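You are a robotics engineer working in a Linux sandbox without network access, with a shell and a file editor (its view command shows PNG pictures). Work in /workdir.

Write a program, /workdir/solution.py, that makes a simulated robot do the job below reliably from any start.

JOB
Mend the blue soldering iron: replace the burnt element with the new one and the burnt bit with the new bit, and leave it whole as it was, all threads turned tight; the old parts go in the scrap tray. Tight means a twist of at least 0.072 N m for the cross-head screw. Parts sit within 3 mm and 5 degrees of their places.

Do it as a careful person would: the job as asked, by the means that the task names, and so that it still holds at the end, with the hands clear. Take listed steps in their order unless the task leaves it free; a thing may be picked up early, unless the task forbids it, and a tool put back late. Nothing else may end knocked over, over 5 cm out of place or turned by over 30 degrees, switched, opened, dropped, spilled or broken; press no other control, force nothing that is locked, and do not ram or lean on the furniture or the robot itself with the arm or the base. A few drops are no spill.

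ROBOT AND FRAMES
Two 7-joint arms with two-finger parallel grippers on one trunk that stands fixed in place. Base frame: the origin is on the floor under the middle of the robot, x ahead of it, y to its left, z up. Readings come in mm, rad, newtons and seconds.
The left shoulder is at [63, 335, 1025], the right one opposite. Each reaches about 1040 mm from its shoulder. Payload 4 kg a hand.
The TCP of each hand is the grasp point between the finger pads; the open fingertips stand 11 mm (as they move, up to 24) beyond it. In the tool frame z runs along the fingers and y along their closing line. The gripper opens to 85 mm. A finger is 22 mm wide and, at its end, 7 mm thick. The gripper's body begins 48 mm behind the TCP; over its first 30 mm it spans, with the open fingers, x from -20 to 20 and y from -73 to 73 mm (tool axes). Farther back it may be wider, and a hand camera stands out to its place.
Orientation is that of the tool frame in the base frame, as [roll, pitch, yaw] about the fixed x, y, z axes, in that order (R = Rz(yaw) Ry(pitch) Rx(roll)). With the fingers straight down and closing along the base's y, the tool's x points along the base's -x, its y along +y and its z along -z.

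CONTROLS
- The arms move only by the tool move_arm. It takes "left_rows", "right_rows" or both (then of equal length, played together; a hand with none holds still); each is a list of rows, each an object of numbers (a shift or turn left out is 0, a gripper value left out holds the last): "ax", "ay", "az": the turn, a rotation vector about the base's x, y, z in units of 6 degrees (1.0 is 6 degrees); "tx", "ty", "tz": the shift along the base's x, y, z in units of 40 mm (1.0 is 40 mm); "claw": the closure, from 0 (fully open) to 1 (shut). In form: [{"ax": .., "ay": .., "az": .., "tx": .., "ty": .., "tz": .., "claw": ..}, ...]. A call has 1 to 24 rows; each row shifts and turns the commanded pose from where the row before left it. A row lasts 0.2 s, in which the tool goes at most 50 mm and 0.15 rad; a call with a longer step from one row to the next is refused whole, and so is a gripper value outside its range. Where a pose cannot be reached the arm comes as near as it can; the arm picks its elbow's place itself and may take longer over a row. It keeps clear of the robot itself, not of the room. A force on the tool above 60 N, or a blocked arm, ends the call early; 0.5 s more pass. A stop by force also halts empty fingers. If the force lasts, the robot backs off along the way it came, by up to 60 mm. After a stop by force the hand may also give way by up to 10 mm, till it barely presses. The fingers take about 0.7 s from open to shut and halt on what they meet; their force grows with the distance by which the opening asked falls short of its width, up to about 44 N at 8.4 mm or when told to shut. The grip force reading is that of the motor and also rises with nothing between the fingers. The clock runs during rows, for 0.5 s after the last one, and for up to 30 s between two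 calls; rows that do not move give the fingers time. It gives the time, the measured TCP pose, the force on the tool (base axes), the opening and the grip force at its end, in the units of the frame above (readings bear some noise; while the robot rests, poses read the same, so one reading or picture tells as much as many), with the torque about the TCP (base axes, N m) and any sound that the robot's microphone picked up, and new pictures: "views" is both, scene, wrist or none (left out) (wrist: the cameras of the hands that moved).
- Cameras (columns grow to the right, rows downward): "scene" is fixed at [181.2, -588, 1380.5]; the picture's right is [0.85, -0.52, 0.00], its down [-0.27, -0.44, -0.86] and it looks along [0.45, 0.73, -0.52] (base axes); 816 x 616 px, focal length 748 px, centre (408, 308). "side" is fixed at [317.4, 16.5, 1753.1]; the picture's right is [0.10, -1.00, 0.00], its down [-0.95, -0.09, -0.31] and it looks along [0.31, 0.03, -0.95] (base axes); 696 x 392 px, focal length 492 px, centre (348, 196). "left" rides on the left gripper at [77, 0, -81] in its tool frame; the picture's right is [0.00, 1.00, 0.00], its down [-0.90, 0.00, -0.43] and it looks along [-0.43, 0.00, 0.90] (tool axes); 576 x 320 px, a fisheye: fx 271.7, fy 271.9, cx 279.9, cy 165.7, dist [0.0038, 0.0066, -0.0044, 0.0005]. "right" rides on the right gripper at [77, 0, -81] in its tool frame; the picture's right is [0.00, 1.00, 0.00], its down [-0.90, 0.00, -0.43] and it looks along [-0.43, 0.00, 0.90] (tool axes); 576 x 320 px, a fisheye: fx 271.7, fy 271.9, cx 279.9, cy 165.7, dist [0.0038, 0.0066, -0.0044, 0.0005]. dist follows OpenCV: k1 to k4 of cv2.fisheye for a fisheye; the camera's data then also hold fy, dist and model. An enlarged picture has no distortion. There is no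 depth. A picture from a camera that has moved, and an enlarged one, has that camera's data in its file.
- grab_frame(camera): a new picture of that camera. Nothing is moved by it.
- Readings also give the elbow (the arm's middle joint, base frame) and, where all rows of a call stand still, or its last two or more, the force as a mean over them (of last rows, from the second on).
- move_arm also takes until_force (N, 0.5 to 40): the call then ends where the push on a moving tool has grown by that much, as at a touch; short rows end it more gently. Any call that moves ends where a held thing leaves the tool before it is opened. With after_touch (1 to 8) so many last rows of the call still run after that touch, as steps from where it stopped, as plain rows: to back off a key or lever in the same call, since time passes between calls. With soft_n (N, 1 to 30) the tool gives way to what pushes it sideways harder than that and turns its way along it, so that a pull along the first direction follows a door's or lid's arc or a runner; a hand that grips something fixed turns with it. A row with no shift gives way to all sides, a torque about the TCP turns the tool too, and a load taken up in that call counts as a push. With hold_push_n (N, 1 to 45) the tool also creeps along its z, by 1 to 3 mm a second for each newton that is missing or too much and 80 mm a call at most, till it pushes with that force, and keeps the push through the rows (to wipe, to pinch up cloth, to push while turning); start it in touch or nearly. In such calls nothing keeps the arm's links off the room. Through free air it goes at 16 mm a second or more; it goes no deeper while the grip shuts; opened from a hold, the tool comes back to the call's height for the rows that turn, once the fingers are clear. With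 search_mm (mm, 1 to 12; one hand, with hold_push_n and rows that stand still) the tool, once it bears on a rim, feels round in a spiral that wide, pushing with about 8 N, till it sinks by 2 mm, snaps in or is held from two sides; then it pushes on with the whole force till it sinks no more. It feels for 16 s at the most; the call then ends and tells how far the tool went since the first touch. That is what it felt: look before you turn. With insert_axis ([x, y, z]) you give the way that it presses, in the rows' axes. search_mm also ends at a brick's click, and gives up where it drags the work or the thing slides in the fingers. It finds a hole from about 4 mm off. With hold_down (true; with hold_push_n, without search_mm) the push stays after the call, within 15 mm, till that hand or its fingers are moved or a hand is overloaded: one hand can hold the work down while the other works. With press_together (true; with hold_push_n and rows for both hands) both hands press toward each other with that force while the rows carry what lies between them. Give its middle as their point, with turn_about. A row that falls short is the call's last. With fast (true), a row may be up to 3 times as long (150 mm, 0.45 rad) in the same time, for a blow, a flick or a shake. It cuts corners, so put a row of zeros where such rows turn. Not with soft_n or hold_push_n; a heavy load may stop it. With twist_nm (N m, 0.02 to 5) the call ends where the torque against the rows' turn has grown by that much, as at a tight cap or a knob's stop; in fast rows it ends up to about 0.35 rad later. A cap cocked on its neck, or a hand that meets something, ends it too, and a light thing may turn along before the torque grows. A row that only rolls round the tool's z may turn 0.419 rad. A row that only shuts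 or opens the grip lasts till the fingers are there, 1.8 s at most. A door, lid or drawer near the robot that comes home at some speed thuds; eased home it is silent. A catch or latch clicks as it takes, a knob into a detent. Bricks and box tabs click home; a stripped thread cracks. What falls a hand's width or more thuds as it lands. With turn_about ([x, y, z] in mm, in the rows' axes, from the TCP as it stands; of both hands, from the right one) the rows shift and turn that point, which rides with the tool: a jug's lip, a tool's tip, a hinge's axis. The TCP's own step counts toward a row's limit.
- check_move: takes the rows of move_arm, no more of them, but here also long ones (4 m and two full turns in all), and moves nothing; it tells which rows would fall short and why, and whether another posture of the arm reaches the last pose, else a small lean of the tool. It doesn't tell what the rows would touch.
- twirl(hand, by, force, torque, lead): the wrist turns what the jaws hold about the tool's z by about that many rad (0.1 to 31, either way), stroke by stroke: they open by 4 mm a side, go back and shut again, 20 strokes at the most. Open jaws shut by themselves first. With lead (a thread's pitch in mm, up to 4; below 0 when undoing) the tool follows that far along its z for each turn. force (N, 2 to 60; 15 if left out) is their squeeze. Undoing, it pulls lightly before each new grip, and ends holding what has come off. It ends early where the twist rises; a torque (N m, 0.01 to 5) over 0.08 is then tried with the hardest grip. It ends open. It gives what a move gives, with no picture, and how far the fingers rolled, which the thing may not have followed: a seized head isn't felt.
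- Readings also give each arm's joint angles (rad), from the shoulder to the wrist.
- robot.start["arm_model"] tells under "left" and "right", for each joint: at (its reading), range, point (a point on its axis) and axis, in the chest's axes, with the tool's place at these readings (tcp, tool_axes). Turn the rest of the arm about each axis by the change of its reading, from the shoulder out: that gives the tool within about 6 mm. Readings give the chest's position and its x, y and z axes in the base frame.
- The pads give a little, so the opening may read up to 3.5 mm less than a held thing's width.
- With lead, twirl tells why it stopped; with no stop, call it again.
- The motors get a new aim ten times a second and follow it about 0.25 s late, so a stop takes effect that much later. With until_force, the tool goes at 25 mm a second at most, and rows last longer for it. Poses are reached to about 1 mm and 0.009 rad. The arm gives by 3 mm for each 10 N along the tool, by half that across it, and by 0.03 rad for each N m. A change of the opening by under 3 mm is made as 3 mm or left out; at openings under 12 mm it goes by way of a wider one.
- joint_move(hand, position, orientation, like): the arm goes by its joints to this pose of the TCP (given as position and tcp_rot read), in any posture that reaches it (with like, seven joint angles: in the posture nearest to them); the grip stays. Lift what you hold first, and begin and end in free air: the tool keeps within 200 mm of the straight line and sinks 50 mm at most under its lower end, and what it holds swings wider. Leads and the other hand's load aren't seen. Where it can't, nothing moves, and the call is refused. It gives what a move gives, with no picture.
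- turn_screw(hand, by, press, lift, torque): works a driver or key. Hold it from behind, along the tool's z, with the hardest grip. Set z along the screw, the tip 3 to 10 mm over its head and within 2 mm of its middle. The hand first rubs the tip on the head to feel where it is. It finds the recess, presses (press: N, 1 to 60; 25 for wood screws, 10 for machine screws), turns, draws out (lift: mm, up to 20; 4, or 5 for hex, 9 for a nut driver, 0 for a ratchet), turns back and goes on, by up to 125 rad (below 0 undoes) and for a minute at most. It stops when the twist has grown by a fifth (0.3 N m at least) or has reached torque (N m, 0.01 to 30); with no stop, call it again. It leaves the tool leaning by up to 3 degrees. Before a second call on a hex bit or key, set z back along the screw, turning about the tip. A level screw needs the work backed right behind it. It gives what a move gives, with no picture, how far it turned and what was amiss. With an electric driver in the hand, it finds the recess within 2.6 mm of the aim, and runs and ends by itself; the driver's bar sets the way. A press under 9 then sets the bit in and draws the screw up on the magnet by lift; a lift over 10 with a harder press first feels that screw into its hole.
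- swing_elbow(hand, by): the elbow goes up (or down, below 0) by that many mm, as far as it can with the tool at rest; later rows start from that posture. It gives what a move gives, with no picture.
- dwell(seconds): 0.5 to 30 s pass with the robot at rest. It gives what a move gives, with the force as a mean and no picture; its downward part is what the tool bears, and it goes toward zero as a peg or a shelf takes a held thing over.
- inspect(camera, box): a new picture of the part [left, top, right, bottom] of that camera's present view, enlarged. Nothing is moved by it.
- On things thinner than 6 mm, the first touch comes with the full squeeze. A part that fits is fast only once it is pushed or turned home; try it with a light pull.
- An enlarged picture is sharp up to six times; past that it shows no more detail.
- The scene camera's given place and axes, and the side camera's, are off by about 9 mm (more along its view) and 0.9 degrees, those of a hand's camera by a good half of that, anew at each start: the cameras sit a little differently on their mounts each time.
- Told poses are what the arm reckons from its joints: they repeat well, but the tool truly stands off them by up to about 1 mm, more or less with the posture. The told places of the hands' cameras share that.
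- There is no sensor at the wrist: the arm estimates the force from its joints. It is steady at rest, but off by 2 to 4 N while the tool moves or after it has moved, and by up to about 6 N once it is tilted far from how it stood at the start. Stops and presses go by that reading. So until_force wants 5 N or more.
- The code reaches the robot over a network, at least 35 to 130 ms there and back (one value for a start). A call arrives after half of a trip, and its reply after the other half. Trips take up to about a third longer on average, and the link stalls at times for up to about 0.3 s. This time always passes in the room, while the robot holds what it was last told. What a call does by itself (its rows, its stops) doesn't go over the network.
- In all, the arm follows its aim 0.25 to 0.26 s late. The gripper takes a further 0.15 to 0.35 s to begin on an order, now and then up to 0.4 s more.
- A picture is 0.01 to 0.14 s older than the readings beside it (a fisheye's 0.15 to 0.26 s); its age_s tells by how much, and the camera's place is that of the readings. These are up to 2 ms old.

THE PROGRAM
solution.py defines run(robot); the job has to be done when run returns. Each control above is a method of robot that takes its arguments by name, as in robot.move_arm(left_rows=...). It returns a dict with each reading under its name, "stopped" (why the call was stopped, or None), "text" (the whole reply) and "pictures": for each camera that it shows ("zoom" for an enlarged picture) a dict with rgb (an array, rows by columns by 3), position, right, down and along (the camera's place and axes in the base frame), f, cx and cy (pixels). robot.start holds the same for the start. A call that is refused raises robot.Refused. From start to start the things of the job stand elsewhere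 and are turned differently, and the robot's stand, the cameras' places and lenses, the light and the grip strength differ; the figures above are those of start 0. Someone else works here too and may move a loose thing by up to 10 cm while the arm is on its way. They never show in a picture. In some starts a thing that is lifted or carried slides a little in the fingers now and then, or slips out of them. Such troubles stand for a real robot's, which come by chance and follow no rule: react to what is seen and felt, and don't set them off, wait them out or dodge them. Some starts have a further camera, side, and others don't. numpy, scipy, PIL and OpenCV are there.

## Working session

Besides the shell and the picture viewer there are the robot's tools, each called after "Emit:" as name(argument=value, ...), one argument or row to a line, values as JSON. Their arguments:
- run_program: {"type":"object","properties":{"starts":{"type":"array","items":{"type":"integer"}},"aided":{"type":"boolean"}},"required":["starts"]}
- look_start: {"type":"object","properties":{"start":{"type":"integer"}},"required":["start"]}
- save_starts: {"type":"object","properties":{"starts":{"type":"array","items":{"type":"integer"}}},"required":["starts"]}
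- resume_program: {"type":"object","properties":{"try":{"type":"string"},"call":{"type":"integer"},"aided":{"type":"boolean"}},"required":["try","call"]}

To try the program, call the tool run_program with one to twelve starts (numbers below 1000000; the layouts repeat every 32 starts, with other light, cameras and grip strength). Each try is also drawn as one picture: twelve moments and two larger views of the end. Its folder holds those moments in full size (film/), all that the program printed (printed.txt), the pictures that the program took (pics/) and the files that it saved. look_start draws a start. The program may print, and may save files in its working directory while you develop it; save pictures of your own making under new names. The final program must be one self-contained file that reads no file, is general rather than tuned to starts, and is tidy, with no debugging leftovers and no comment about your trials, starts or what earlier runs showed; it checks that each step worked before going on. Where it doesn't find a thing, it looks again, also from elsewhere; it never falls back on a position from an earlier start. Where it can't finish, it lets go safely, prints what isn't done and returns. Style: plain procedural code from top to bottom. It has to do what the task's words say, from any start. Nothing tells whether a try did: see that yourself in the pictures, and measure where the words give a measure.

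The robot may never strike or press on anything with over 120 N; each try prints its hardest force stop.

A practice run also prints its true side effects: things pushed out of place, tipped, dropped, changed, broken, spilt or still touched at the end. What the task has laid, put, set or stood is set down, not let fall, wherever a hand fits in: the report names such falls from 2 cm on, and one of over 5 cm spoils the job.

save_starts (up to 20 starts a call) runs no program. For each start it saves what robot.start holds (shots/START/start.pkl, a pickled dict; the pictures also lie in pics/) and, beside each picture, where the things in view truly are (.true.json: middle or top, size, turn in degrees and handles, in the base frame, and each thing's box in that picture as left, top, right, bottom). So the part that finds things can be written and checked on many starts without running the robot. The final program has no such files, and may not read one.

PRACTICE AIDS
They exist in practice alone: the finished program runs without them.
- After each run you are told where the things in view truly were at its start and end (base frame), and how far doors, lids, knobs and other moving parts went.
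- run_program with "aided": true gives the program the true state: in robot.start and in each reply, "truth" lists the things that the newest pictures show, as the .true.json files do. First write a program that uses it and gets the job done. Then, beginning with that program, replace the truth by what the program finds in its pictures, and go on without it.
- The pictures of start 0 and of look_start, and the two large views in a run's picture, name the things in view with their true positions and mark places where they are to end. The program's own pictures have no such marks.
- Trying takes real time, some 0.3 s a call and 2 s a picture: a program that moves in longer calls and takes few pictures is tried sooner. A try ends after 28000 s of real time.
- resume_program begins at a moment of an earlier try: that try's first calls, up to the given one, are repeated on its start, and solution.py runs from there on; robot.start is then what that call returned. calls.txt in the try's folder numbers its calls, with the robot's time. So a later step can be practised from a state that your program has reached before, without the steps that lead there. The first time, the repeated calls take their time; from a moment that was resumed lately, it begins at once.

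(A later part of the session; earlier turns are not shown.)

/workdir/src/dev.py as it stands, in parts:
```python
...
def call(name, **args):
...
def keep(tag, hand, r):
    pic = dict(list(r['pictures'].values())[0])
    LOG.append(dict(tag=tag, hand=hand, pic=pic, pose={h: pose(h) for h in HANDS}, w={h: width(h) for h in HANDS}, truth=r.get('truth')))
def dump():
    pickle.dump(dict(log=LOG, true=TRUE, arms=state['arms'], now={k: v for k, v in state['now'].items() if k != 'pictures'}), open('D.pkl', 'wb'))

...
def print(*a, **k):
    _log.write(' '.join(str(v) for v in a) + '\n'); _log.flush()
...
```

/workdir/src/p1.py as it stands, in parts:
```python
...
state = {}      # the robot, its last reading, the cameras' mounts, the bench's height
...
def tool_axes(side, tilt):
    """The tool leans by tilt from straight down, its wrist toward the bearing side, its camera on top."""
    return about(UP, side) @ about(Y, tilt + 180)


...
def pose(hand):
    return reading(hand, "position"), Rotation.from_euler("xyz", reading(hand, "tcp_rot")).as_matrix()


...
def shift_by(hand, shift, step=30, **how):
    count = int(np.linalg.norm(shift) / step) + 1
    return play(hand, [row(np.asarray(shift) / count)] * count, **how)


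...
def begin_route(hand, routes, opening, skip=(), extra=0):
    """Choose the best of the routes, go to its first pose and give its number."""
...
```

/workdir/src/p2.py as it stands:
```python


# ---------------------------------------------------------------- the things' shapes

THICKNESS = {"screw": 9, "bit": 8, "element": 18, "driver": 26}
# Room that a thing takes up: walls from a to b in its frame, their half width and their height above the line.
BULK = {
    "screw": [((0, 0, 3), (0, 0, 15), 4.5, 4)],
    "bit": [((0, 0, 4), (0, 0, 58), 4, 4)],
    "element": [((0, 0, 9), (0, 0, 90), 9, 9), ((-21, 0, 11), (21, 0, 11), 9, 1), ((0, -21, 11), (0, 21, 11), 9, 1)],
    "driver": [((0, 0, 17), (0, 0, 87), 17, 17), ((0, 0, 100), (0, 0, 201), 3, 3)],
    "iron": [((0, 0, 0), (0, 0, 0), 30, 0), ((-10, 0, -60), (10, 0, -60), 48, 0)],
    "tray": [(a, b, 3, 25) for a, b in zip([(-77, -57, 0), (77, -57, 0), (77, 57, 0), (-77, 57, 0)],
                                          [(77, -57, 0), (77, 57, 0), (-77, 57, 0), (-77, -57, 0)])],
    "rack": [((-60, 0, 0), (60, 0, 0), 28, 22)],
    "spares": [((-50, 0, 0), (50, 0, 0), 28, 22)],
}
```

```bash
cd /workdir && cat cal0.py cal2.py vis0.py tools_sheet.py
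```

```text
import pickle,numpy as np,cv2,sys,itertools,time
from scipy.optimize import least_squares
from scipy.spatial.transform import Rotation as Rot
np.set_printoptions(precision=2,suppress=True,linewidth=200)
CAM=np.array([77,0,-81.]); CR=np.array([[0,1,0],[-.9031,0,-.4293],[-.4293,0,.9031]]).T
def topview(p,C,A,x0,y0,n,s,z=740):
    K=np.array([[p['f'],0,p['cx']],[0,p['f'],p['cy']],[0,0,1]])
    H=K@A.T@np.array([[0,s,x0-C[0]],[s,0,y0-C[1]],[0,0,z-C[2]]])
    g=cv2.cvtColor(p['rgb'],cv2.COLOR_RGB2GRAY)
    im=cv2.warpPerspective(g,H,n,flags=cv2.INTER_LINEAR|cv2.WARP_INVERSE_MAP)
    m=np.zeros_like(g); m[4:330,4:-4]=255
    m=cv2.warpPerspective(m,H,n,flags=cv2.INTER_NEAREST|cv2.WARP_INVERSE_MAP)
    return im,m,H,K
def matches(V):
    F=[]
    sift=cv2.SIFT_create(3000,contrastThreshold=0.005)
    for p,P,R in V:
        A=np.array([p['right'],p['down'],p['along']]).T
        im,m,H,K=topview(p,p['position'],A,380,-650,(1300,500),1.0)
        kp,de=sift.detectAndCompute(im,m)
        xy=np.array([k.pt for k in kp])
        ray=np.c_[xy,np.ones(len(xy))]@(np.linalg.inv(K)@H).T
        F.append((xy,de,ray/ray[:,2:]))
    M=[]
    for i,j in itertools.combinations(range(len(V)),2):
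        mask=(np.linalg.norm(F[i][0][:,None]-F[j][0][None],axis=2)<40).astype(np.uint8)
        mm=cv2.BFMatcher().knnMatch(F[i][1],F[j][1],2,mask=mask)
        mm=[(m[0].queryIdx,m[0].trainIdx) for m in mm if len(m)==2 and m[0].distance<.7*m[1].distance]
        if len(mm)<15: continue
        a,b=np.array(mm).T
        H,ok=cv2.findHomography(F[i][0][a],F[j][0][b],cv2.RANSAC,1.0)
        ok=ok.ravel()>0
        if ok.sum()>=15: M.append((i,j,F[i][2][a[ok]],F[j][2][b[ok]]))
    return M
def solve(V,M,mode,free=0):
    def cams(x):
        out=[]
        for k,(p,P,R) in enumerate(V):
            if mode=='cam': C=p['position'];A=np.array([p['right'],p['down'],p['along']]).T; R=A@CR.T
            else: C=P+R@CAM;A=R@CR
            C=C+R@x[:3]
            if free: C=C+x[7+3*k:10+3*k]
            out.append((C,R@Rot.from_rotvec(np.radians(x[3:6])).as_matrix()@CR))
        return out
    def res(x):
        c=cams(x);r=[]
        def hit(k,ray):
            d=ray@c[k][1].T; return c[k][0][:2]+d[:,:2]*((x[6]-c[k][0][2])/d[:,2:])
        for i,j,a,b in M: r.append((hit(i,a)-hit(j,b)).ravel())
        if free: r.append(x[7:]*free)
        return np.concatenate(r)
    s=least_squares(res,np.r_[np.zeros(6),740,np.zeros(3*len(V) if free else 0)],loss='soft_l1',f_scale=.5)
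    return s.x,np.median(abs(s.fun))*1.48
if __name__=='__main__':
  for st in (1,5,8,17,20,27):
    D=pickle.load(open(f'runs/010_start{st}/D.pkl','rb'))
    for h in('left','right'):
        V=[(list(pics.values())[0],s[h][0],s[h][1]) for tag,s,pics,*_ in D if tag==('survey',h)]
        t=time.time();M=matches(V)
        print(st,h,[(i,j,len(a)) for i,j,a,b in M],round(time.time()-t,1))
        for mode in('cam','tcp'): print('   ',mode,*solve(V,M,mode))
        print('    free',*solve(V,M,'cam',1))
from vis0 import *
import pickle
items=pickle.load(open('tmp/items.pkl','rb'))
def tipz(w): return 11+np.sqrt(57.5**2-(w/2-5.7)**2)-44
def pads(g,t,w):
    b,c,top,bot,dw,dz,dw2=g
    z=tipz(w)+(dz if w>50 else 0); out=[]
    h=w/2+(dw if w>50 else 0)
    for s in(-1,1):
        P=lambda y,zz:np.array([11,s*(h+y),z+zz])-t
        out+=[(line(P(b,-36),P(b,-5),20),-s),(line(P(c,-36),P(c,-13),15),s),(line(P(.3,top),P(c-.5,top),8),0),(line(P(b+.5,bot),P(c-.5,bot),8),0)]
    return out
g=np.array([1.5,6.6,-2.5,-37.5,0,0,0]); T=[np.zeros(3) for _ in items]
for it in range(4):
    for k,(st,h,x,x2,vs) in enumerate(items):
        T[k],q=fit(vs,lambda t,v:pads(g,t,v['w']),T[k],[5,5,5],(12,8,4,2,2) if it==0 else (3,2))
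        if it==3: 
            each=[fit([v],lambda t,v:pads(g,t,v['w']),T[k],[5,5,5],(3,2))[0]-T[k] for v in vs]
            print(st,h,T[k],round(q,2),T[k]+x[:3]-x2[:3],[v['w'] for v in vs],each)
        for v in vs: v['t']=T[k]
    m=np.mean(T,0)*[1,0,1]
    if it<3:
      for k,(st,h,x,x2,vs) in enumerate(items):
        T[k]=T[k]-m*[0,0,0]
        for v in vs: v['t']=T[k]
    g,q=fit([v for i in items for v in i[4]],lambda g,v:pads(g,v['t'],v['w']),g,[1]*7,(4,3,2)); print(g,q,m)
sheet([draw(v,pads(g,v['t'],v['w'])) for i in items[:2] for v in i[4]],4,480)
import numpy as np,cv2
from scipy.spatial.transform import Rotation as Rot
np.set_printoptions(precision=2,suppress=True,linewidth=200)
UP=np.array([0,0,1.])
def project(v,P):
    c=(np.asarray(P,float)-v['C'])@v['A']
    return c[...,:2]/np.maximum(c[...,2:],1.0)*v['f']+v['c']
def sample(im,uv):
    s=uv.shape[:-1]
    m=uv.reshape(-1,2).astype(np.float32)
    n=len(m); pad=(-n)%1000
    m=np.vstack([m,np.zeros((pad,2),np.float32)]).reshape(-1,1000,2)
    o=cv2.remap(im,m,None,cv2.INTER_LINEAR,borderMode=cv2.BORDER_REPLICATE)
    return o.reshape((-1,)+im.shape[2:])[:n].reshape(s+im.shape[2:])
def line(a,b,n=15):
    return np.linspace(np.array(a,float),np.array(b,float),n)
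def outline(v,curves):
    U=[project(v,c) for c,_ in curves]
    T=np.vstack([np.gradient(u,axis=0) for u in U]); T/=np.linalg.norm(T,axis=1,keepdims=True)+1e-9
    return np.vstack(U),T[:,::-1]*[1,-1],np.concatenate([np.full(len(c),s) for c,s in curves])
def find_edges(v,U,N,sign,reach):
    s=np.arange(-reach-1,reach+1.01,.5); T=N[:,::-1]*[1,-1]
    pr=sum(sample(v['im'],U[:,None]+N[:,None]*s[None,:,None]+T[:,None]*k) for k in(-1.5,0,1.5))/3
    g=pr[:,2:]-pr[:,:-2]; s=s[1:-1]
    g=np.where(sign[:,None]==0,np.sqrt((g*g).mean(2)),np.maximum(g.mean(2)*sign[:,None],0))
    peak=(g[:,1:-1]>=g[:,2:])&(g[:,1:-1]>g[:,:-2])
    sc=np.sqrt(g[:,1:-1])*peak*np.exp(-.5*(s[1:-1]/(.7*reach))**2)
    k=sc.argmax(1)+1; i=np.arange(len(U)); a,b,c=g[i,k-1],g[i,k],g[i,k+1]
    off=s[k]+.5*np.clip(.5*(a-c)/np.minimum(a-2*b+c,-1e-6),-.5,.5)
    ins=(U>2).all(1)&(U<np.array(v['im'].shape[1::-1])-3).all(1)
    return off,np.clip(b/8,0,1)*(sc.max(1)>0)*ins
def fit(views,model,x0,sigma,reaches=(10,6,4,2.5,2)):
    x=np.array(x0,float); sigma=np.array(sigma,float); step=np.minimum(sigma,1)*.02
    for reach in reaches:
        J=[];O=[];W=[]
        for v in views:
            U,N,sg=outline(v,model(x,v)); off,w=find_edges(v,U,N,sg,reach)
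            J.append(np.column_stack([((outline(v,model(x+d,v))[0]-U)*N).sum(1)/d.sum() for d in np.diag(step)])); O.append(off); W.append(w)
        J,O,W=np.vstack(J),np.concatenate(O),np.concatenate(W); d=np.zeros(len(x))
        for k in np.geomspace(reach,max(.6,reach/5),8):
            w=W/(1+((O-J@d)/k)**2)**2
            d=np.linalg.solve(J.T@(J*w[:,None])+np.diag(1/sigma**2),J.T@(w*O)+(x0-x)/sigma**2)
        x=x+d
    return x,float(np.mean(W*(abs(O-J@d)<1)))
def draw(v,curves,col=(0,255,0),im=None):
    im=v['rgb'].copy() if im is None else im
    for c,_ in curves:
        for u in project(v,c):
            if abs(u).max()<5000: cv2.circle(im,tuple(np.round(u*16).astype(int)),10,col,-1,cv2.LINE_AA,4)
    return im
def sheet(ims,cols,w,out='tmp/a.png'):
    ims=[cv2.resize(i,(w,int(w*i.shape[0]/i.shape[1])),interpolation=cv2.INTER_AREA if w<i.shape[1] else cv2.INTER_CUBIC) for i in ims]
    h=max(i.shape[0] for i in ims); S=np.zeros((h*((len(ims)+cols-1)//cols),w*cols,3),np.uint8)
    for k,i in enumerate(ims): S[k//cols*h:k//cols*h+i.shape[0],k%cols*w:k%cols*w+w]=i
    cv2.imwrite(out,S[...,::-1])
import sys
from PIL import Image
def sheet(files,out,cols,w):
    ims=[Image.open(f).convert('RGB') for f in files]
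    ims=[im.resize((w,int(im.height*w/im.width)),Image.LANCZOS) for im in ims]
    h=max(i.height for i in ims)
    rows=(len(ims)+cols-1)//cols
    S=Image.new('RGB',(cols*w,rows*h))
    for i,im in enumerate(ims): S.paste(im,((i%cols)*w,(i//cols)*h))
    S.save(out)
if __name__=='__main__':
    sheet(sys.argv[4:],sys.argv[1],int(sys.argv[2]),int(sys.argv[3]))
```

View /workdir/start0/pics/000_scene.png

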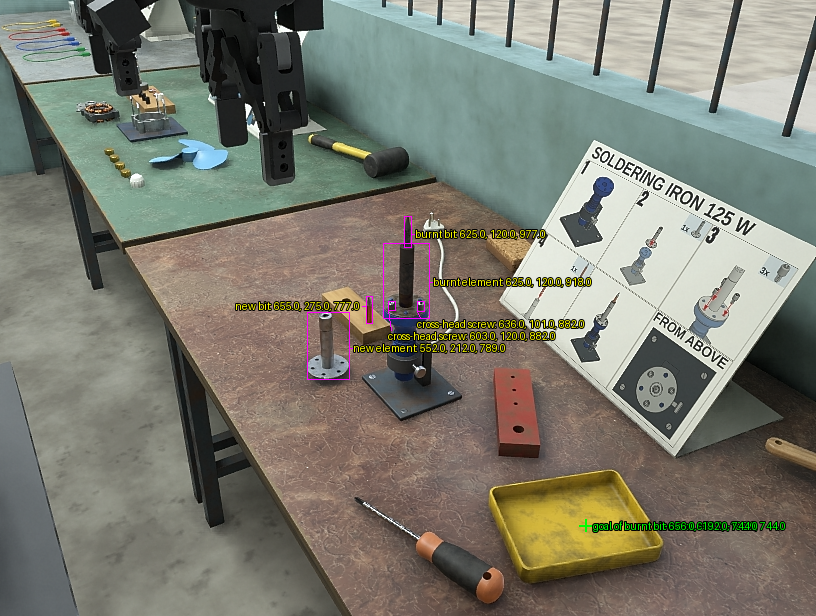

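```bash
cd /workdir && ls runs/010_start1 runs/010_start1/pics runs/018_start0 runs/018_start0/pics shots/0 shots/0/pics; cat shots/0/pics/000_scene.true.json | head -c 3500; cat runs/018_start0/log.txt | tail -40
```

```text
runs/010_start1:
D.pkl
calls.txt
film
film.png
pics
printed.txt
solution.py

runs/010_start1/pics:
000_left.json
000_left.png
000_right.json
000_right.png
000_scene.json
000_scene.png
000_side.json
000_side.png
006_zoom.json
006_zoom.png
007_zoom.json
007_zoom.png
008_left.json
008_left.png
009_right.json
009_right.png
010_zoom.json
010_zoom.png
011_zoom.json
011_zoom.png
016_zoom.json
016_zoom.png
017_zoom.json
017_zoom.png
023_zoom.json
023_zoom.png
024_zoom.json
024_zoom.png
027_zoom.json
027_zoom.png
028_zoom.json
028_zoom.png
032_zoom.json
032_zoom.png
033_zoom.json
033_zoom.png

runs/018_start0:
calls.txt
film
film.png
log.txt
pics
printed.txt
solution.py

runs/018_start0/pics:
175_zoom.json
175_zoom.png
184_zoom.json
184_zoom.png
188_zoom.json
188_zoom.png
191_zoom.json
191_zoom.png

shots/0:
pics
start.pkl

shots/0/pics:
000_left.json
000_left.png
000_left.true.json
000_right.json
000_right.png
000_right.true.json
000_scene.json
000_scene.png
000_scene.true.json
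000_side.json
000_side.png
000_side.true.json
{"time_s": 0.0, "things": [{"name": "new element", "centre": [552.0, 212.0, 789.0], "size": [60.0, 60.0, 99.0], "yaw": 19.0, "tilt": 0, "foot_top_z": [740.0, 839.0], "box": [307, 312, 349, 379]}, {"name": "new bit", "centre": [655.0, 275.0, 777.0], "size": [8.0, 8.0, 62.0], "yaw": -89.0, "tilt": 0, "foot_top_z": [746.0, 808.0], "box": [366, 296, 372, 323]}, {"name": "cross-head screw", "centre": [636.0, 101.0, 882.0], "size": [9.0, 9.0, 19.0], "yaw": -90.0, "tilt": 0, "foot_top_z": [872.0, 891.0], "box": [417, 301, 424, 311]}, {"name": "cross-head screw", "centre": [603.0, 120.0, 882.0], "size": [9.0, 9.0, 19.0], "yaw": -90.0, "tilt": 0, "foot_top_z": [872.0, 891.0], "box": [388, 301, 395, 310]}, {"name": "burnt element", "centre": [625.0, 120.0, 918.0], "size": [60.0, 60.0, 99.0], "yaw": -90.0, "tilt": 0, "foot_top_z": [869.0, 968.0], "box": [383, 243, 429, 318]}, {"name": "burnt bit", "centre": [625.0, 120.0, 977.0], "size": [8.0, 8.0, 62.0], "yaw": -90.0, "tilt": 0, "foot_top_z": [946.0, 1008.0], "box": [404, 216, 411, 247]}, {"name": "iron scrap", "top": [656.0, -192.0, 744.0], "size": [114.0, 154.0], "yaw": -108.0}]}   TEXT move_arm ["right joints allow a turn about the tool's z of: [3.665, -2.443]"]
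   TEXT move_arm ["right joints allow a turn about the tool's z of: [3.665, -2.443]"]
   TEXT move_arm ["right joints allow a turn about the tool's z of: [3.491, -2.618]"]
   TEXT move_arm ["right joints allow a turn about the tool's z of: [3.491, -2.618]"]
   TEXT move_arm ["right joints allow a turn about the tool's z of: [3.491, -2.618]"]
   TEXT move_arm ["right joints allow a turn about the tool's z of: [3.491, -2.618]"]
above [ 0.  -1.5  0. ] t 324.3 right [584.5 117.1 911.5] F [ 0.7 -0.7  1.8] M [-0.17  0.11  0.22] w 8.8 q [ 1.32  0.98  0.36  1.67 -1.42 -0.85  0.46]
      foot [603.26 117.18 883.34] true [603.0, 116.0, 893.0] 0 [883.0, 902.0]
   STOP move_arm stopped in row 5 (right hand): the force on the tool changed by as much as was asked; the commanded pose now lies on the row's line, as far along as t
   TEXT move_arm ["right joints allow a turn about the tool's z of: [3.491, -2.618]"]
  down t 326.0 right [584.2 117.4 910.5] F [ 0.1 -1.8  1.3] M [-0.13 -0.07  0.38] w 8.8 q [ 1.32  0.98  0.36  1.67 -1.42 -0.86  0.45]
      foot [603.1  117.55 882.43] true [603.0, 117.0, 892.0] 1 [882.0, 902.0]
   STOP move_arm stopped in row 2 (right hand): it sank and bears again, or is held from two sides; the commanded pose is now the measured one
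   TEXT move_arm ["right joints allow a turn about the tool's z of: [3.491, -2.443]", 'the right tool went since the first touch: [-2.6, 4.6, -5.2]']
  search t 332.0 right [582.1 122.1 905.4] F [ 0.5 -1.7  3.2] M [-0.04  0.03  0.38] w 8.8 q [ 1.33  1.    0.35  1.65 -1.44 -0.87  0.47]
      foot [601.05 121.95 877.37] true [601.0, 121.0, 887.0] 7 [877.0, 897.0]
   TEXT move_arm ["right joints allow a turn about the tool's z of: [3.665, -2.443]"]
   TEXT move_arm ["right joints allow a turn about the tool's z of: [3.665, -2.443]"]
   TEXT move_arm ["right joints allow a turn about the tool's z of: [3.665, -2.443]"]
   TEXT move_arm ["right joints allow a turn about the tool's z of: [3.665, -2.443]"]
   TEXT move_arm ["right joints allow a turn about the tool's z of: [3.491, -2.443]"]
   TEXT move_arm ["right joints allow a turn about the tool's z of: [3.491, -2.443]"]
above [-1.5  0.   0. ] t 337.6 right [582.5 119.9 912.3] F [ 1.2 -3.2  0.6] M [-0.07 -0.05  0.62] w 8.8 q [ 1.33  0.98  0.35  1.66 -1.44 -0.87  0.48]
      foot [601.45 119.75 884.27] true [602.0, 119.0, 894.0] 7 [884.0, 904.0]
   TEXT move_arm ["right joints allow a turn about the tool's z of: [3.491, -2.618]"]
  down t 339.4 right [582.4 120.8 904.9] F [ 2.2 -1.2  3.9] M [-0.06 -0.24  0.46] w 8.8 q [ 1.33  1.    0.35  1.66 -1.43 -0.88  0.46]
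      foot [601.49 120.83 876.96] true [603.0, 120.0, 887.0] 0 [877.0, 896.0]
   TEXT move_arm ["right joints allow a turn about the tool's z of: [3.491, -2.443]"]
   TEXT move_arm ["right joints allow a turn about the tool's z of: [3.665, -2.443]"]
   TEXT move_arm ["right joints allow a turn about the tool's z of: [3.665, -2.443]"]
   TEXT move_arm ["right joints allow a turn about the tool's z of: [3.665, -2.443]"]
   TEXT move_arm ["right joints allow a turn about the tool's z of: [3.665, -2.443]"]
above [1.8 1.8 0. ] t 344.2 right [586.1 121.8 911.8] F [-0.1 -2.7  1.6] M [0.   0.05 0.66] w 8.8 q [ 1.32  0.99  0.35  1.65 -1.44 -0.87  0.49]
      foot [605.05 121.65 883.77] true [607.0, 121.0, 893.0] 0 [884.0, 903.0]
   STOP move_arm stopped in row 6 (right hand): the force on the tool changed by as much as was asked; the commanded pose now lies on the row's line, as far along as t
   TEXT move_arm ["right joints allow a turn about the tool's z of: [3.665, -2.443]"]
  down t 346.1 right [585.8 122.1 910.1] F [ 1.1 -3.   0.9] M [ 0.02 -0.07  0.71] w 8.8 q [ 1.32  0.99  0.35  1.65 -1.44 -0.87  0.48]
      foot [604.75 121.96 882.07] true [606.0, 121.0, 892.0] 0 [882.0, 902.0]
   STOP move_arm stopped in row 2 (right hand): the held thing left the tool; the commanded pose is now the measured one
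   TEXT move_arm ["right joints allow a turn about the tool's z of: [3.491, -2.443]", 'the right tool went since the first touch: [-6.4, 4.4, -8.8]']
```

```bash
cd /workdir && python tools_sheet.py tmp/a.png 4 480 runs/010_start1/pics/0{06,07,10,11,16,17,23,24,27,28,32,33}_zoom.png && cat runs/010_start1/solution.py | tail -40
```

```text
            p,R=S[cam]; pic=dict(position=p+R@CAM,right=R[:,1],down=R@[-.9031,0,-.4293],along=R@CAL,f=271.7,cx=279.9,cy=165.7,model='fisheye')
    d=np.array(P,float)-pic['position']; c=np.array([d@pic['right'],d@pic['down'],d@pic['along']])
    if pic.get('model'):
        rr=np.hypot(*c[:2]); uv=c[:2]/rr*np.arctan2(rr,c[2])*pic['f']+[pic['cx'],pic['cy']]
    else: uv=c[:2]/c[2]*pic['f']+[pic['cx'],pic['cy']]
    s=half/np.linalg.norm(d)*pic['f']
    W,H={'scene':(816,616),'side':(696,392)}.get(cam,(576,320))
    try:
        return note(robot.inspect(camera=cam,box=[max(0,int(uv[0]-s)),max(0,int(uv[1]-s)),min(W,int(uv[0]+s)),min(H,int(uv[1]+s))]))
    except robot.Refused as e: print('zoom refused',e)
def show(*names):
    for t in S.get('truth',[]):
        if not names or any(n in t['name'] for n in names): print('   ',{k:v for k,v in t.items() if k not in('size','box')})
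START=0
def run(robot):
    note(robot.start)
    print('begin',time.time()%10000)
    D=[]
    def keep(tag,r):
        D.append((tag,{h:(S[h][0].copy(),S[h][1].copy(),S['last'][h+'_gripper_width']) for h in('left','right')},r['pictures'],r.get('truth'),S['last']['left_joint angles'],S['last']['right_joint angles']))
    def both(pl,Rl,pr,Rr,claw=None):
        a=rows_to(*S['left'],pl,Rl); b=rows_to(*S['right'],pr,Rr); n=max(len(a),len(b))
        def mk(h,p,R):
            return [row((np.array(p)-S[h][0])/n,Rot.from_matrix(R@S[h][1].T).as_rotvec()/n,claw)]*n
        r=note(robot.move_arm(left_rows=mk('left',pl,Rl),right_rows=mk('right',pr,Rr)))
        return note(robot.dwell(seconds=0.5))
    def shots(tag,box=(120,6,440,320)):
        for h in('left','right'):
            keep((tag,h),robot.inspect(camera=h,box=list(box)))
    both([450,330,1150],ori(80,0),[450,-300,1150],ori(280,0))
    both([480,280,1080],ori(170,0),[480,-230,1080],ori(190,0)); shots('survey')
    for h in('left','right'): keep(('frame',h),robot.grab_frame(camera=h))
    shots('open',(130,180,430,320))
    both([480,280,1080],ori(170,0),[480,-230,1080],ori(190,0),claw=0.9); note(robot.dwell(seconds=1)); shots('shut',(230,180,330,280))
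    both([480,280,1080],ori(170,0),[480,-230,1080],ori(190,0),claw=0.0)
    both([540,300,1050],ori(170,25),[540,-250,1050],ori(190,25)); shots('survey')
    both([560,330,1050],ori(90,25),[560,-280,1050],ori(270,25)); shots('survey')
    both([560,300,1050],ori(20,0),[560,-250,1050],ori(340,0)); shots('survey')
    pickle.dump(D,open('D.pkl','wb'))
    print('end',time.time()%10000)
```

View /workdir/tmp/a.png

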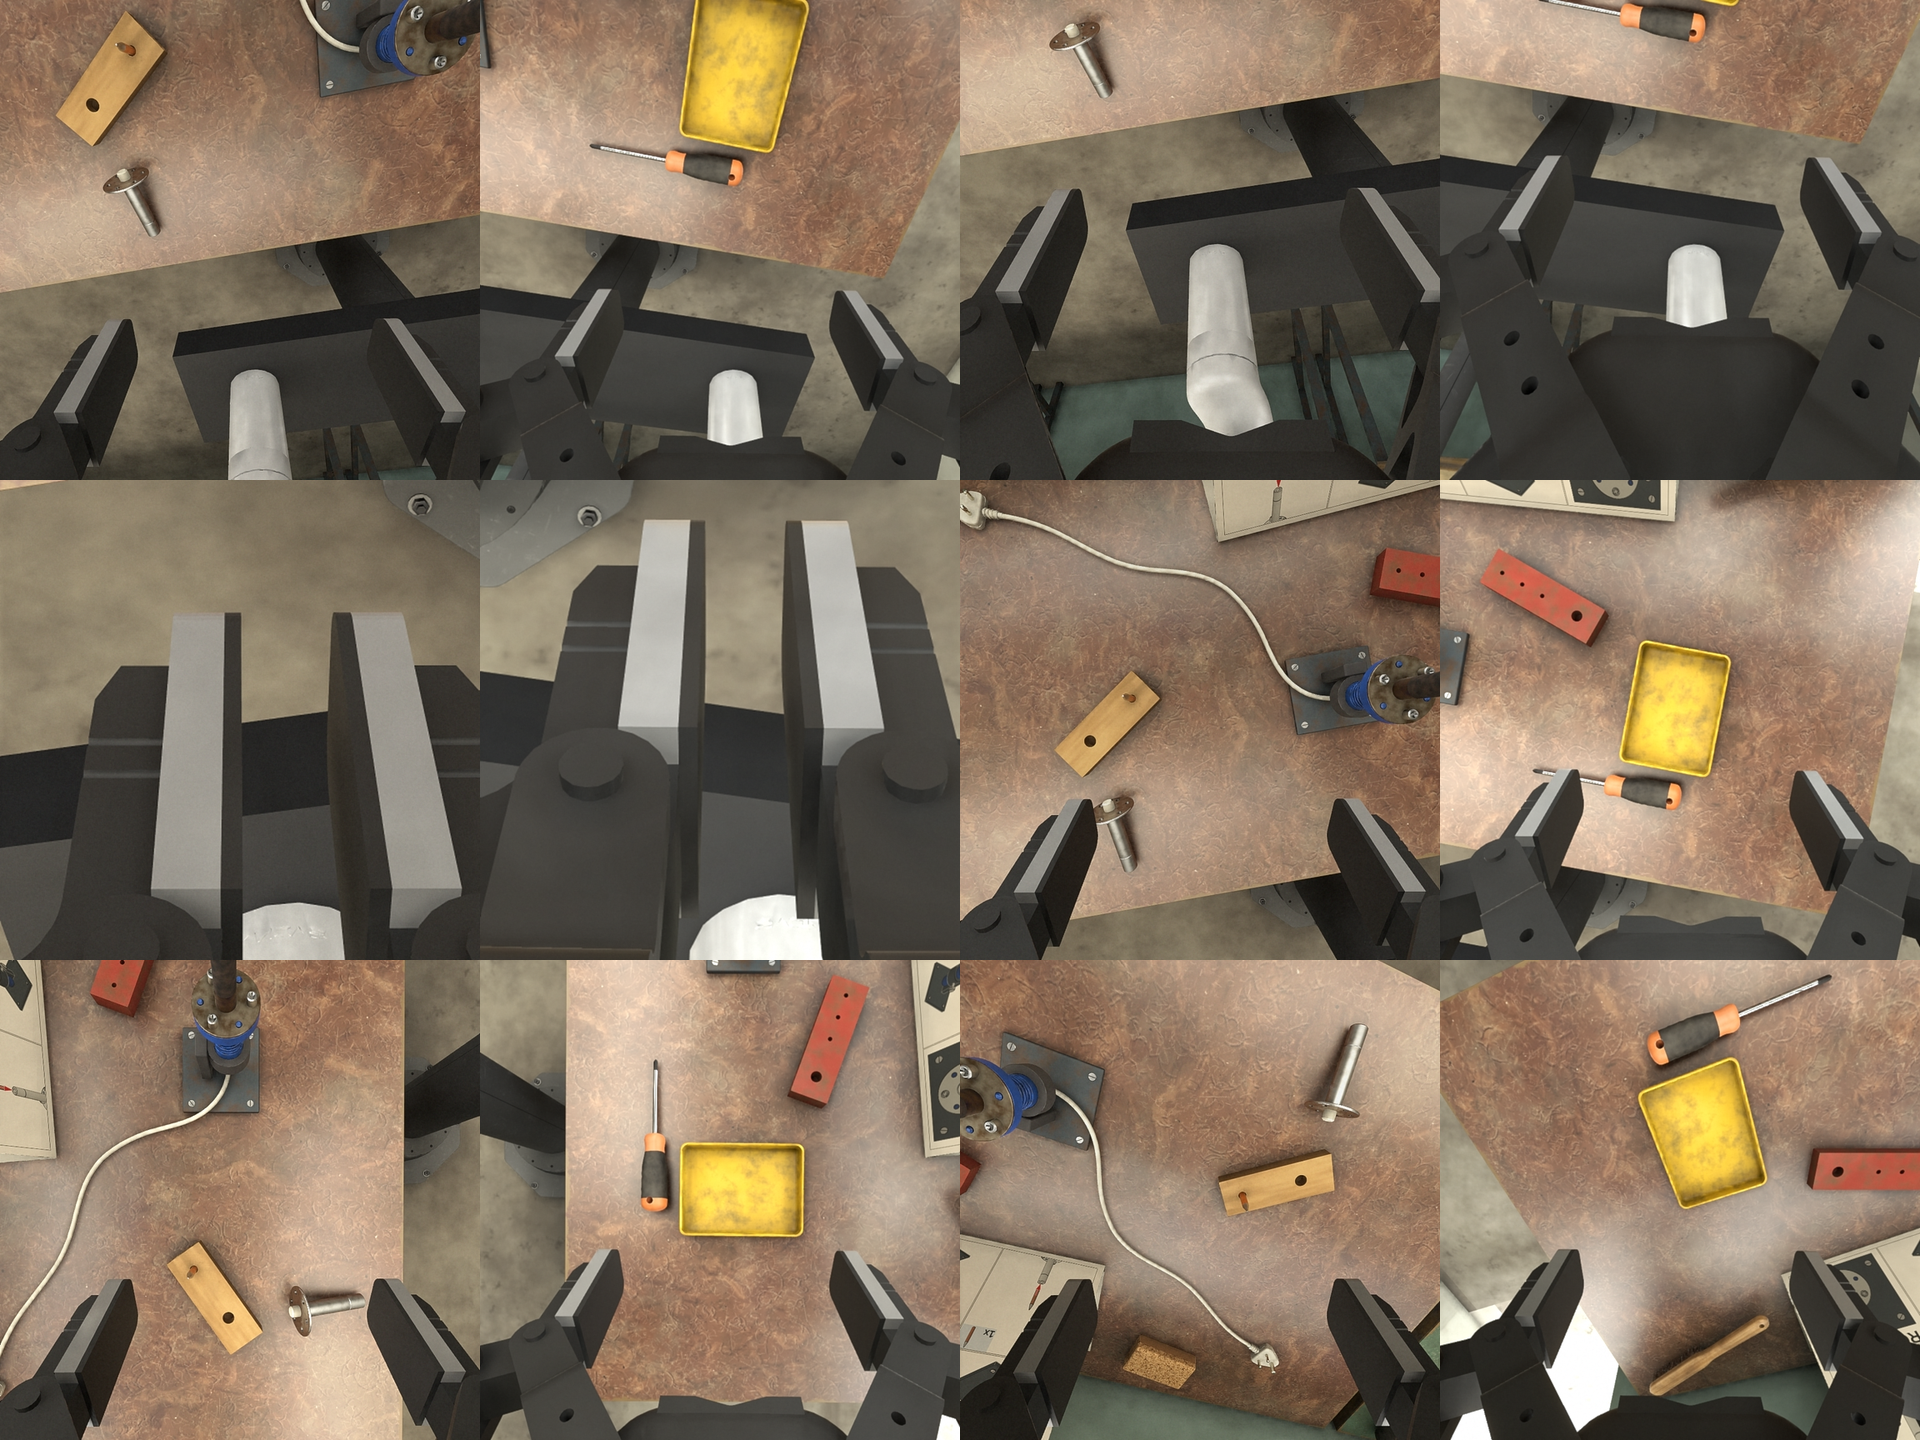

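```bash
cd /workdir && cat > e.py <<'EOF'
def run(robot):
    state.update(robot=robot, now=robot.start, arms=robot.start['arm_model'], bench=740.)
    h='right'
    begin_route(h,[[(np.array([520,-200,880.]),tool_axes(200,10))]],85)
    call('dwell',seconds=1)
    box=[230,60,330,160]
    keep('0',h,call('inspect',camera=h,box=box))
    for k in range(14):
        d=np.array([0.4,0,0]) if k<7 else np.array([0,0.4,0])
        shift_by(h,d); p1=pose(h)[0]
        keep('a',h,call('inspect',camera=h,box=box))
        call('dwell',seconds=0.5)
        keep('b',h,call('inspect',camera=h,box=box))
        print(p1,pose(h)[0],state['now']['right_joint angles'],state['now']['time_s'])
    shift_by(h,[60,0,0]); keep('a',h,call('inspect',camera=h,box=box));keep('a2',h,call('inspect',camera=h,box=box));call('dwell',seconds=0.5)
    keep('b',h,call('inspect',camera=h,box=box))
    dump()
EOF
cat src/p1.py src/p2.py src/dev.py e.py > solution.py
```

```text
(no output)
```

Emit:
run_program(
  starts=[0],
  aided=true,
)

```text
start 0: the program ran to its end; ended at 44 s after 65 calls; force stops 0; side effects: none; picture: runs/019_start0/film.png
truly, at the start (base frame, mm): new element middle [552.0, 212.0, 789.0], turned 19.0 degrees; new bit middle [655.0, 275.0, 777.0], turned -89.0 degrees; cross-head screw middle [636.0, 101.0, 882.0], turned -90.0 degrees; cross-head screw middle [603.0, 120.0, 882.0], turned -90.0 degrees; burnt element middle [625.0, 120.0, 918.0], turned -90.0 degrees; burnt bit middle [625.0, 120.0, 977.0], turned -90.0 degrees; iron scrap top [656.0, -192.0, 744.0], turned -108.0 degrees
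truly, at the end (base frame, mm): new element middle [552.0, 212.0, 789.0], turned 19.0 degrees; new bit middle [655.0, 275.0, 777.0], turned -89.0 degrees; cross-head screw middle [636.0, 101.0, 882.0], turned -90.0 degrees; cross-head screw middle [603.0, 120.0, 882.0], turned -90.0 degrees; burnt element middle [625.0, 120.0, 918.0], turned -90.0 degrees; burnt bit middle [625.0, 120.0, 977.0], turned -90.0 degrees; iron scrap top [656.0, -192.0, 744.0], turned -108.0 degrees; scrap tray middle [656.0, -192.0, 752.0], turned -108.0 degrees; cross screwdriver middle [498.0, -128.0, 755.0], turned 107.0 degrees; screw block middle [726.0, -1.0, 751.0], turned -124.0 degrees; leaflet middle [965.0, 31.0, 873.0], turned -96.0 degrees
```

```bash
cd /workdir && grep -v TEXT runs/019_start0/log.txt; cat > t2.py <<'EOF'
import pickle,numpy as np,cv2
np.set_printoptions(precision=2,suppress=True,linewidth=200)
D=pickle.load(open('runs/019_start0/D.pkl','rb'))['log']
sift=cv2.SIFT_create(2000,contrastThreshold=0.005)
def pts(e):
    p=e['pic'];kp,de=sift.detectAndCompute(cv2.cvtColor(p['rgb'],cv2.COLOR_RGB2GRAY),None)
    uv=np.array([k.pt for k in kp]);A=np.array([p['right'],p['down'],p['along']]).T
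    d=np.c_[(uv-[p['cx'],p['cy']])/p['f'],np.ones(len(uv))]@A.T;C=np.array(p['position'])
    return C[:2]+d[:,:2]*((740-C[2])/d[:,2:]),de
a,da=pts(D[0])
for e in D:
    b,db=pts(e);m=[x[0] for x in cv2.BFMatcher().knnMatch(da,db,2) if x[0].distance<.6*x[1].distance]
    print(e['tag'],'tcp',e['pose']['right'][0]-D[0]['pose']['right'][0],'cam',np.array(e['pic']['position'])-D[0]['pic']['position'],'apparent table shift',np.median([b[x.trainIdx]-a[x.queryIdx] for x in m],0),len(m),e['pic'].get('age_s'))
print({k:v for k,v in D[0]['pic'].items() if k!='rgb'})
EOF
python t2.py; head -20 runs/019_start0/calls.txt | cut -c1-150
```

```text
[ 520.3 -199.7  879.6] [ 520.3 -199.7  879.6] [0.648, 0.515, 0.548, 1.855, -0.45, 0.709, 0.496] 11.1
[ 520.3 -199.7  879.6] [ 520.3 -199.7  879.6] [0.648, 0.515, 0.548, 1.855, -0.45, 0.709, 0.496] 13.4
[ 521.  -200.2  879.9] [ 521.  -200.2  880. ] [0.646, 0.515, 0.546, 1.852, -0.452, 0.71, 0.496] 15.7
[ 521.  -200.2  880. ] [ 521.  -200.2  879.9] [0.644, 0.515, 0.546, 1.852, -0.452, 0.71, 0.496] 17.9
[ 522.2 -200.   879.7] [ 522.2 -199.9  880.1] [0.644, 0.517, 0.546, 1.85, -0.45, 0.712, 0.496] 20.2
[ 522.2 -199.9  880. ] [ 522.2 -199.9  880.1] [0.644, 0.517, 0.546, 1.85, -0.45, 0.712, 0.496] 22.5
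[ 523.  -200.5  880.1] [ 522.9 -200.4  880.1] [0.642, 0.518, 0.546, 1.847, -0.452, 0.714, 0.497] 24.8
[ 523.5 -199.7  880.2] [ 523.4 -199.8  880.2] [0.644, 0.518, 0.546, 1.845, -0.452, 0.714, 0.496] 27.0
[ 522.2 -199.2  880.2] [ 522.3 -199.2  880.2] [0.646, 0.518, 0.546, 1.847, -0.45, 0.714, 0.494] 29.3
[ 522.3 -199.2  880.2] [ 522.3 -199.2  880.2] [0.646, 0.518, 0.546, 1.847, -0.45, 0.714, 0.494] 31.5
[ 523.1 -198.2  880. ] [ 523.1 -198.2  880. ] [0.646, 0.518, 0.546, 1.845, -0.45, 0.714, 0.49] 33.8
[ 523.1 -198.2  880. ] [ 523.1 -198.2  880. ] [0.646, 0.518, 0.546, 1.845, -0.45, 0.714, 0.49] 36.1
[ 523.1 -198.2  880. ] [ 523.1 -198.2  880. ] [0.646, 0.518, 0.546, 1.845, -0.45, 0.714, 0.49] 38.3
[ 522.7 -196.8  880.1] [ 522.7 -196.9  880.1] [0.649, 0.518, 0.546, 1.845, -0.45, 0.714, 0.487] 40.7
0 tcp [0. 0. 0.] cam [0. 0. 0.] apparent table shift [0. 0.] 2000 0.195
a tcp [ 0.   0.  -0.1] cam [0. 0. 0.] apparent table shift [0. 0.] 303 0.204
b tcp [ 0.   0.  -0.1] cam [0. 0. 0.] apparent table shift [ 0.01 -0.  ] 275 0.201
a tcp [ 0.   0.  -0.1] cam [0. 0. 0.] apparent table shift [0.01 0.  ] 279 0.19
b tcp [ 0.   0.  -0.1] cam [0. 0. 0.] apparent table shift [ 0.01 -0.  ] 275 0.197
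a tcp [ 0.7 -0.5  0.2] cam [ 0.8 -0.7  0. ] apparent table shift [-0.13 -0.2 ] 188 0.199
b tcp [ 0.7 -0.5  0.3] cam [ 0.8 -0.7  0.1] apparent table shift [-0.09 -0.2 ] 200 0.203
a tcp [ 0.7 -0.5  0.3] cam [ 0.8 -0.7  0. ] apparent table shift [-0.08 -0.22] 198 0.192
b tcp [ 0.7 -0.5  0.2] cam [ 0.8 -0.7  0. ] apparent table shift [-0.1  -0.21] 193 0.186
a tcp [ 1.9 -0.3  0. ] cam [ 1.6 -0.5  0.1] apparent table shift [-0.46 -0.21] 138 0.204
b tcp [ 1.9 -0.2  0.4] cam [ 1.6 -0.4  0.3] apparent table shift [-0.11 -0.12] 146 0.202
a tcp [ 1.9 -0.2  0.3] cam [ 1.6 -0.4  0.2] apparent table shift [-0.07 -0.1 ] 154 0.177
b tcp [ 1.9 -0.2  0.4] cam [ 1.6 -0.4  0.3] apparent table shift [-0.09 -0.12] 163 0.184
a tcp [ 2.7 -0.8  0.4] cam [ 2.5 -0.7  0.2] apparent table shift [-0.02  0.1 ] 98 0.203
b tcp [ 2.6 -0.7  0.4] cam [ 2.4 -0.6  0.3] apparent table shift [-0.12  0.17] 119 0.2
a tcp [3.2 0.  0.5] cam [3.3 0.1 0.1] apparent table shift [ 0.27 -0.1 ] 111 0.189
b tcp [ 3.1 -0.1  0.5] cam [3.2 0.  0.2] apparent table shift [ 0.17 -0.12] 115 0.173
a tcp [1.9 0.5 0.5] cam [1.8 0.5 0.4] apparent table shift [-0.35 -0.09] 148 0.202
b tcp [2.  0.5 0.5] cam [1.9 0.5 0.4] apparent table shift [-0.27 -0.09] 132 0.179
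a tcp [2.  0.5 0.5] cam [1.9 0.5 0.4] apparent table shift [-0.26 -0.11] 137 0.198
b tcp [2.  0.5 0.5] cam [1.9 0.5 0.4] apparent table shift [-0.25 -0.11] 142 0.195
a tcp [2.8 1.5 0.3] cam [2.6 1.6 0.2] apparent table shift [-0.13  0.08] 108 0.191
b tcp [2.8 1.5 0.3] cam [2.6 1.6 0.3] apparent table shift [-0.09  0.16] 115 0.174
a tcp [2.8 1.5 0.3] cam [2.6 1.6 0.3] apparent table shift [-0.07  0.15] 110 0.193
b tcp [2.8 1.5 0.3] cam [2.6 1.6 0.3] apparent table shift [-0.07  0.15] 120 0.177
a tcp [2.8 1.5 0.3] cam [2.6 1.6 0.3] apparent table shift [-0.1   0.15] 117 0.186
b tcp [2.8 1.5 0.3] cam [2.6 1.6 0.3] apparent table shift [-0.09  0.14] 119 0.18
a tcp [2.4 2.9 0.4] cam [2.4 2.8 0.3] apparent table shift [ 0.03 -0.01] 102 0.178
b tcp [2.4 2.8 0.4] cam [2.4 2.8 0.3] apparent table shift [0.04 0.09] 101 0.199
a tcp [62.1  2.7 -0.2] cam [62.6  2.5 -0.2] apparent table shift [ 0.49 -0.  ] 9 0.196
a2 tcp [62.1  2.7 -0.2] cam [62.5  2.5 -0.1] apparent table shift [-0.01  6.34] 12 0.202
b tcp [62.2  2.8  0.3] cam [62.2  2.5  0.1] apparent table shift [-0.21  2.2 ] 18 0.189
{'position': array([ 578. , -178.9,  974. ]), 'right': array([ 0.34, -0.94,  0.  ]), 'down': array([-0.91, -0.33,  0.27]), 'along': array([-0.25, -0.09, -0.96]), 'f': 1464.5, 'cx': 287.1, 'cy': 606.4, 'age_s': 0.195}
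1 3.7 s joint_move
2 7.2 s joint_move
3 8.9 s dwell
4 9.0 s inspect
5 9.9 s move_arm
6 10.0 s inspect
7 11.1 s dwell
8 11.2 s inspect
9 12.1 s move_arm
10 12.2 s inspect
11 13.4 s dwell
12 13.5 s inspect
13 14.4 s move_arm
14 14.5 s inspect
15 15.7 s dwell
16 15.8 s inspect
17 16.7 s move_arm
18 16.8 s inspect
19 17.9 s dwell
20 18.1 s inspect
```

```bash
cd /workdir && python tools_sheet.py tmp/a.png 5 384 $(ls runs/004_start0/pics/*zoom.png runs/005_start0/pics/*zoom.png | head -20) && ls runs/004_start0/pics/*zoom.png runs/005_start0/pics/*zoom.png runs/016_start0/pics/*zoom.png | tr '\n' ' '
```

```text
runs/004_start0/pics/001_zoom.png runs/004_start0/pics/002_zoom.png runs/004_start0/pics/003_zoom.png runs/004_start0/pics/004_zoom.png runs/004_start0/pics/008_zoom.png runs/004_start0/pics/013_zoom.png runs/004_start0/pics/018_zoom.png runs/004_start0/pics/023_zoom.png runs/004_start0/pics/029_zoom.png runs/004_start0/pics/033_zoom.png runs/005_start0/pics/009_zoom.png runs/005_start0/pics/029_zoom.png runs/016_start0/pics/175_zoom.png runs/016_start0/pics/177_zoom.png runs/016_start0/pics/180_zoom.png runs/016_start0/pics/181_zoom.png runs/016_start0/pics/182_zoom.png runs/016_start0/pics/185_zoom.png runs/016_start0/pics/193_zoom.png runs/016_start0/pics/201_zoom.png runs/016_start0/pics/207_zoom.png runs/016_start0/pics/208_zoom.png runs/016_start0/pics/209_zoom.png runs/016_start0/pics/212_zoom.png runs/016_start0/pics/220_zoom.png runs/016_start0/pics/228_zoom.png runs/016_start0/pics/235_zoom.png runs/016_start0/pics/243_zoom.png runs/016_start0/pics/251_zoom.png runs/016_start0/pics/258_zoom.png runs/016_start0/pics/284_zoom.png runs/016_start0/pics/309_zoom.png runs/016_start0/pics/335_zoom.png 
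```

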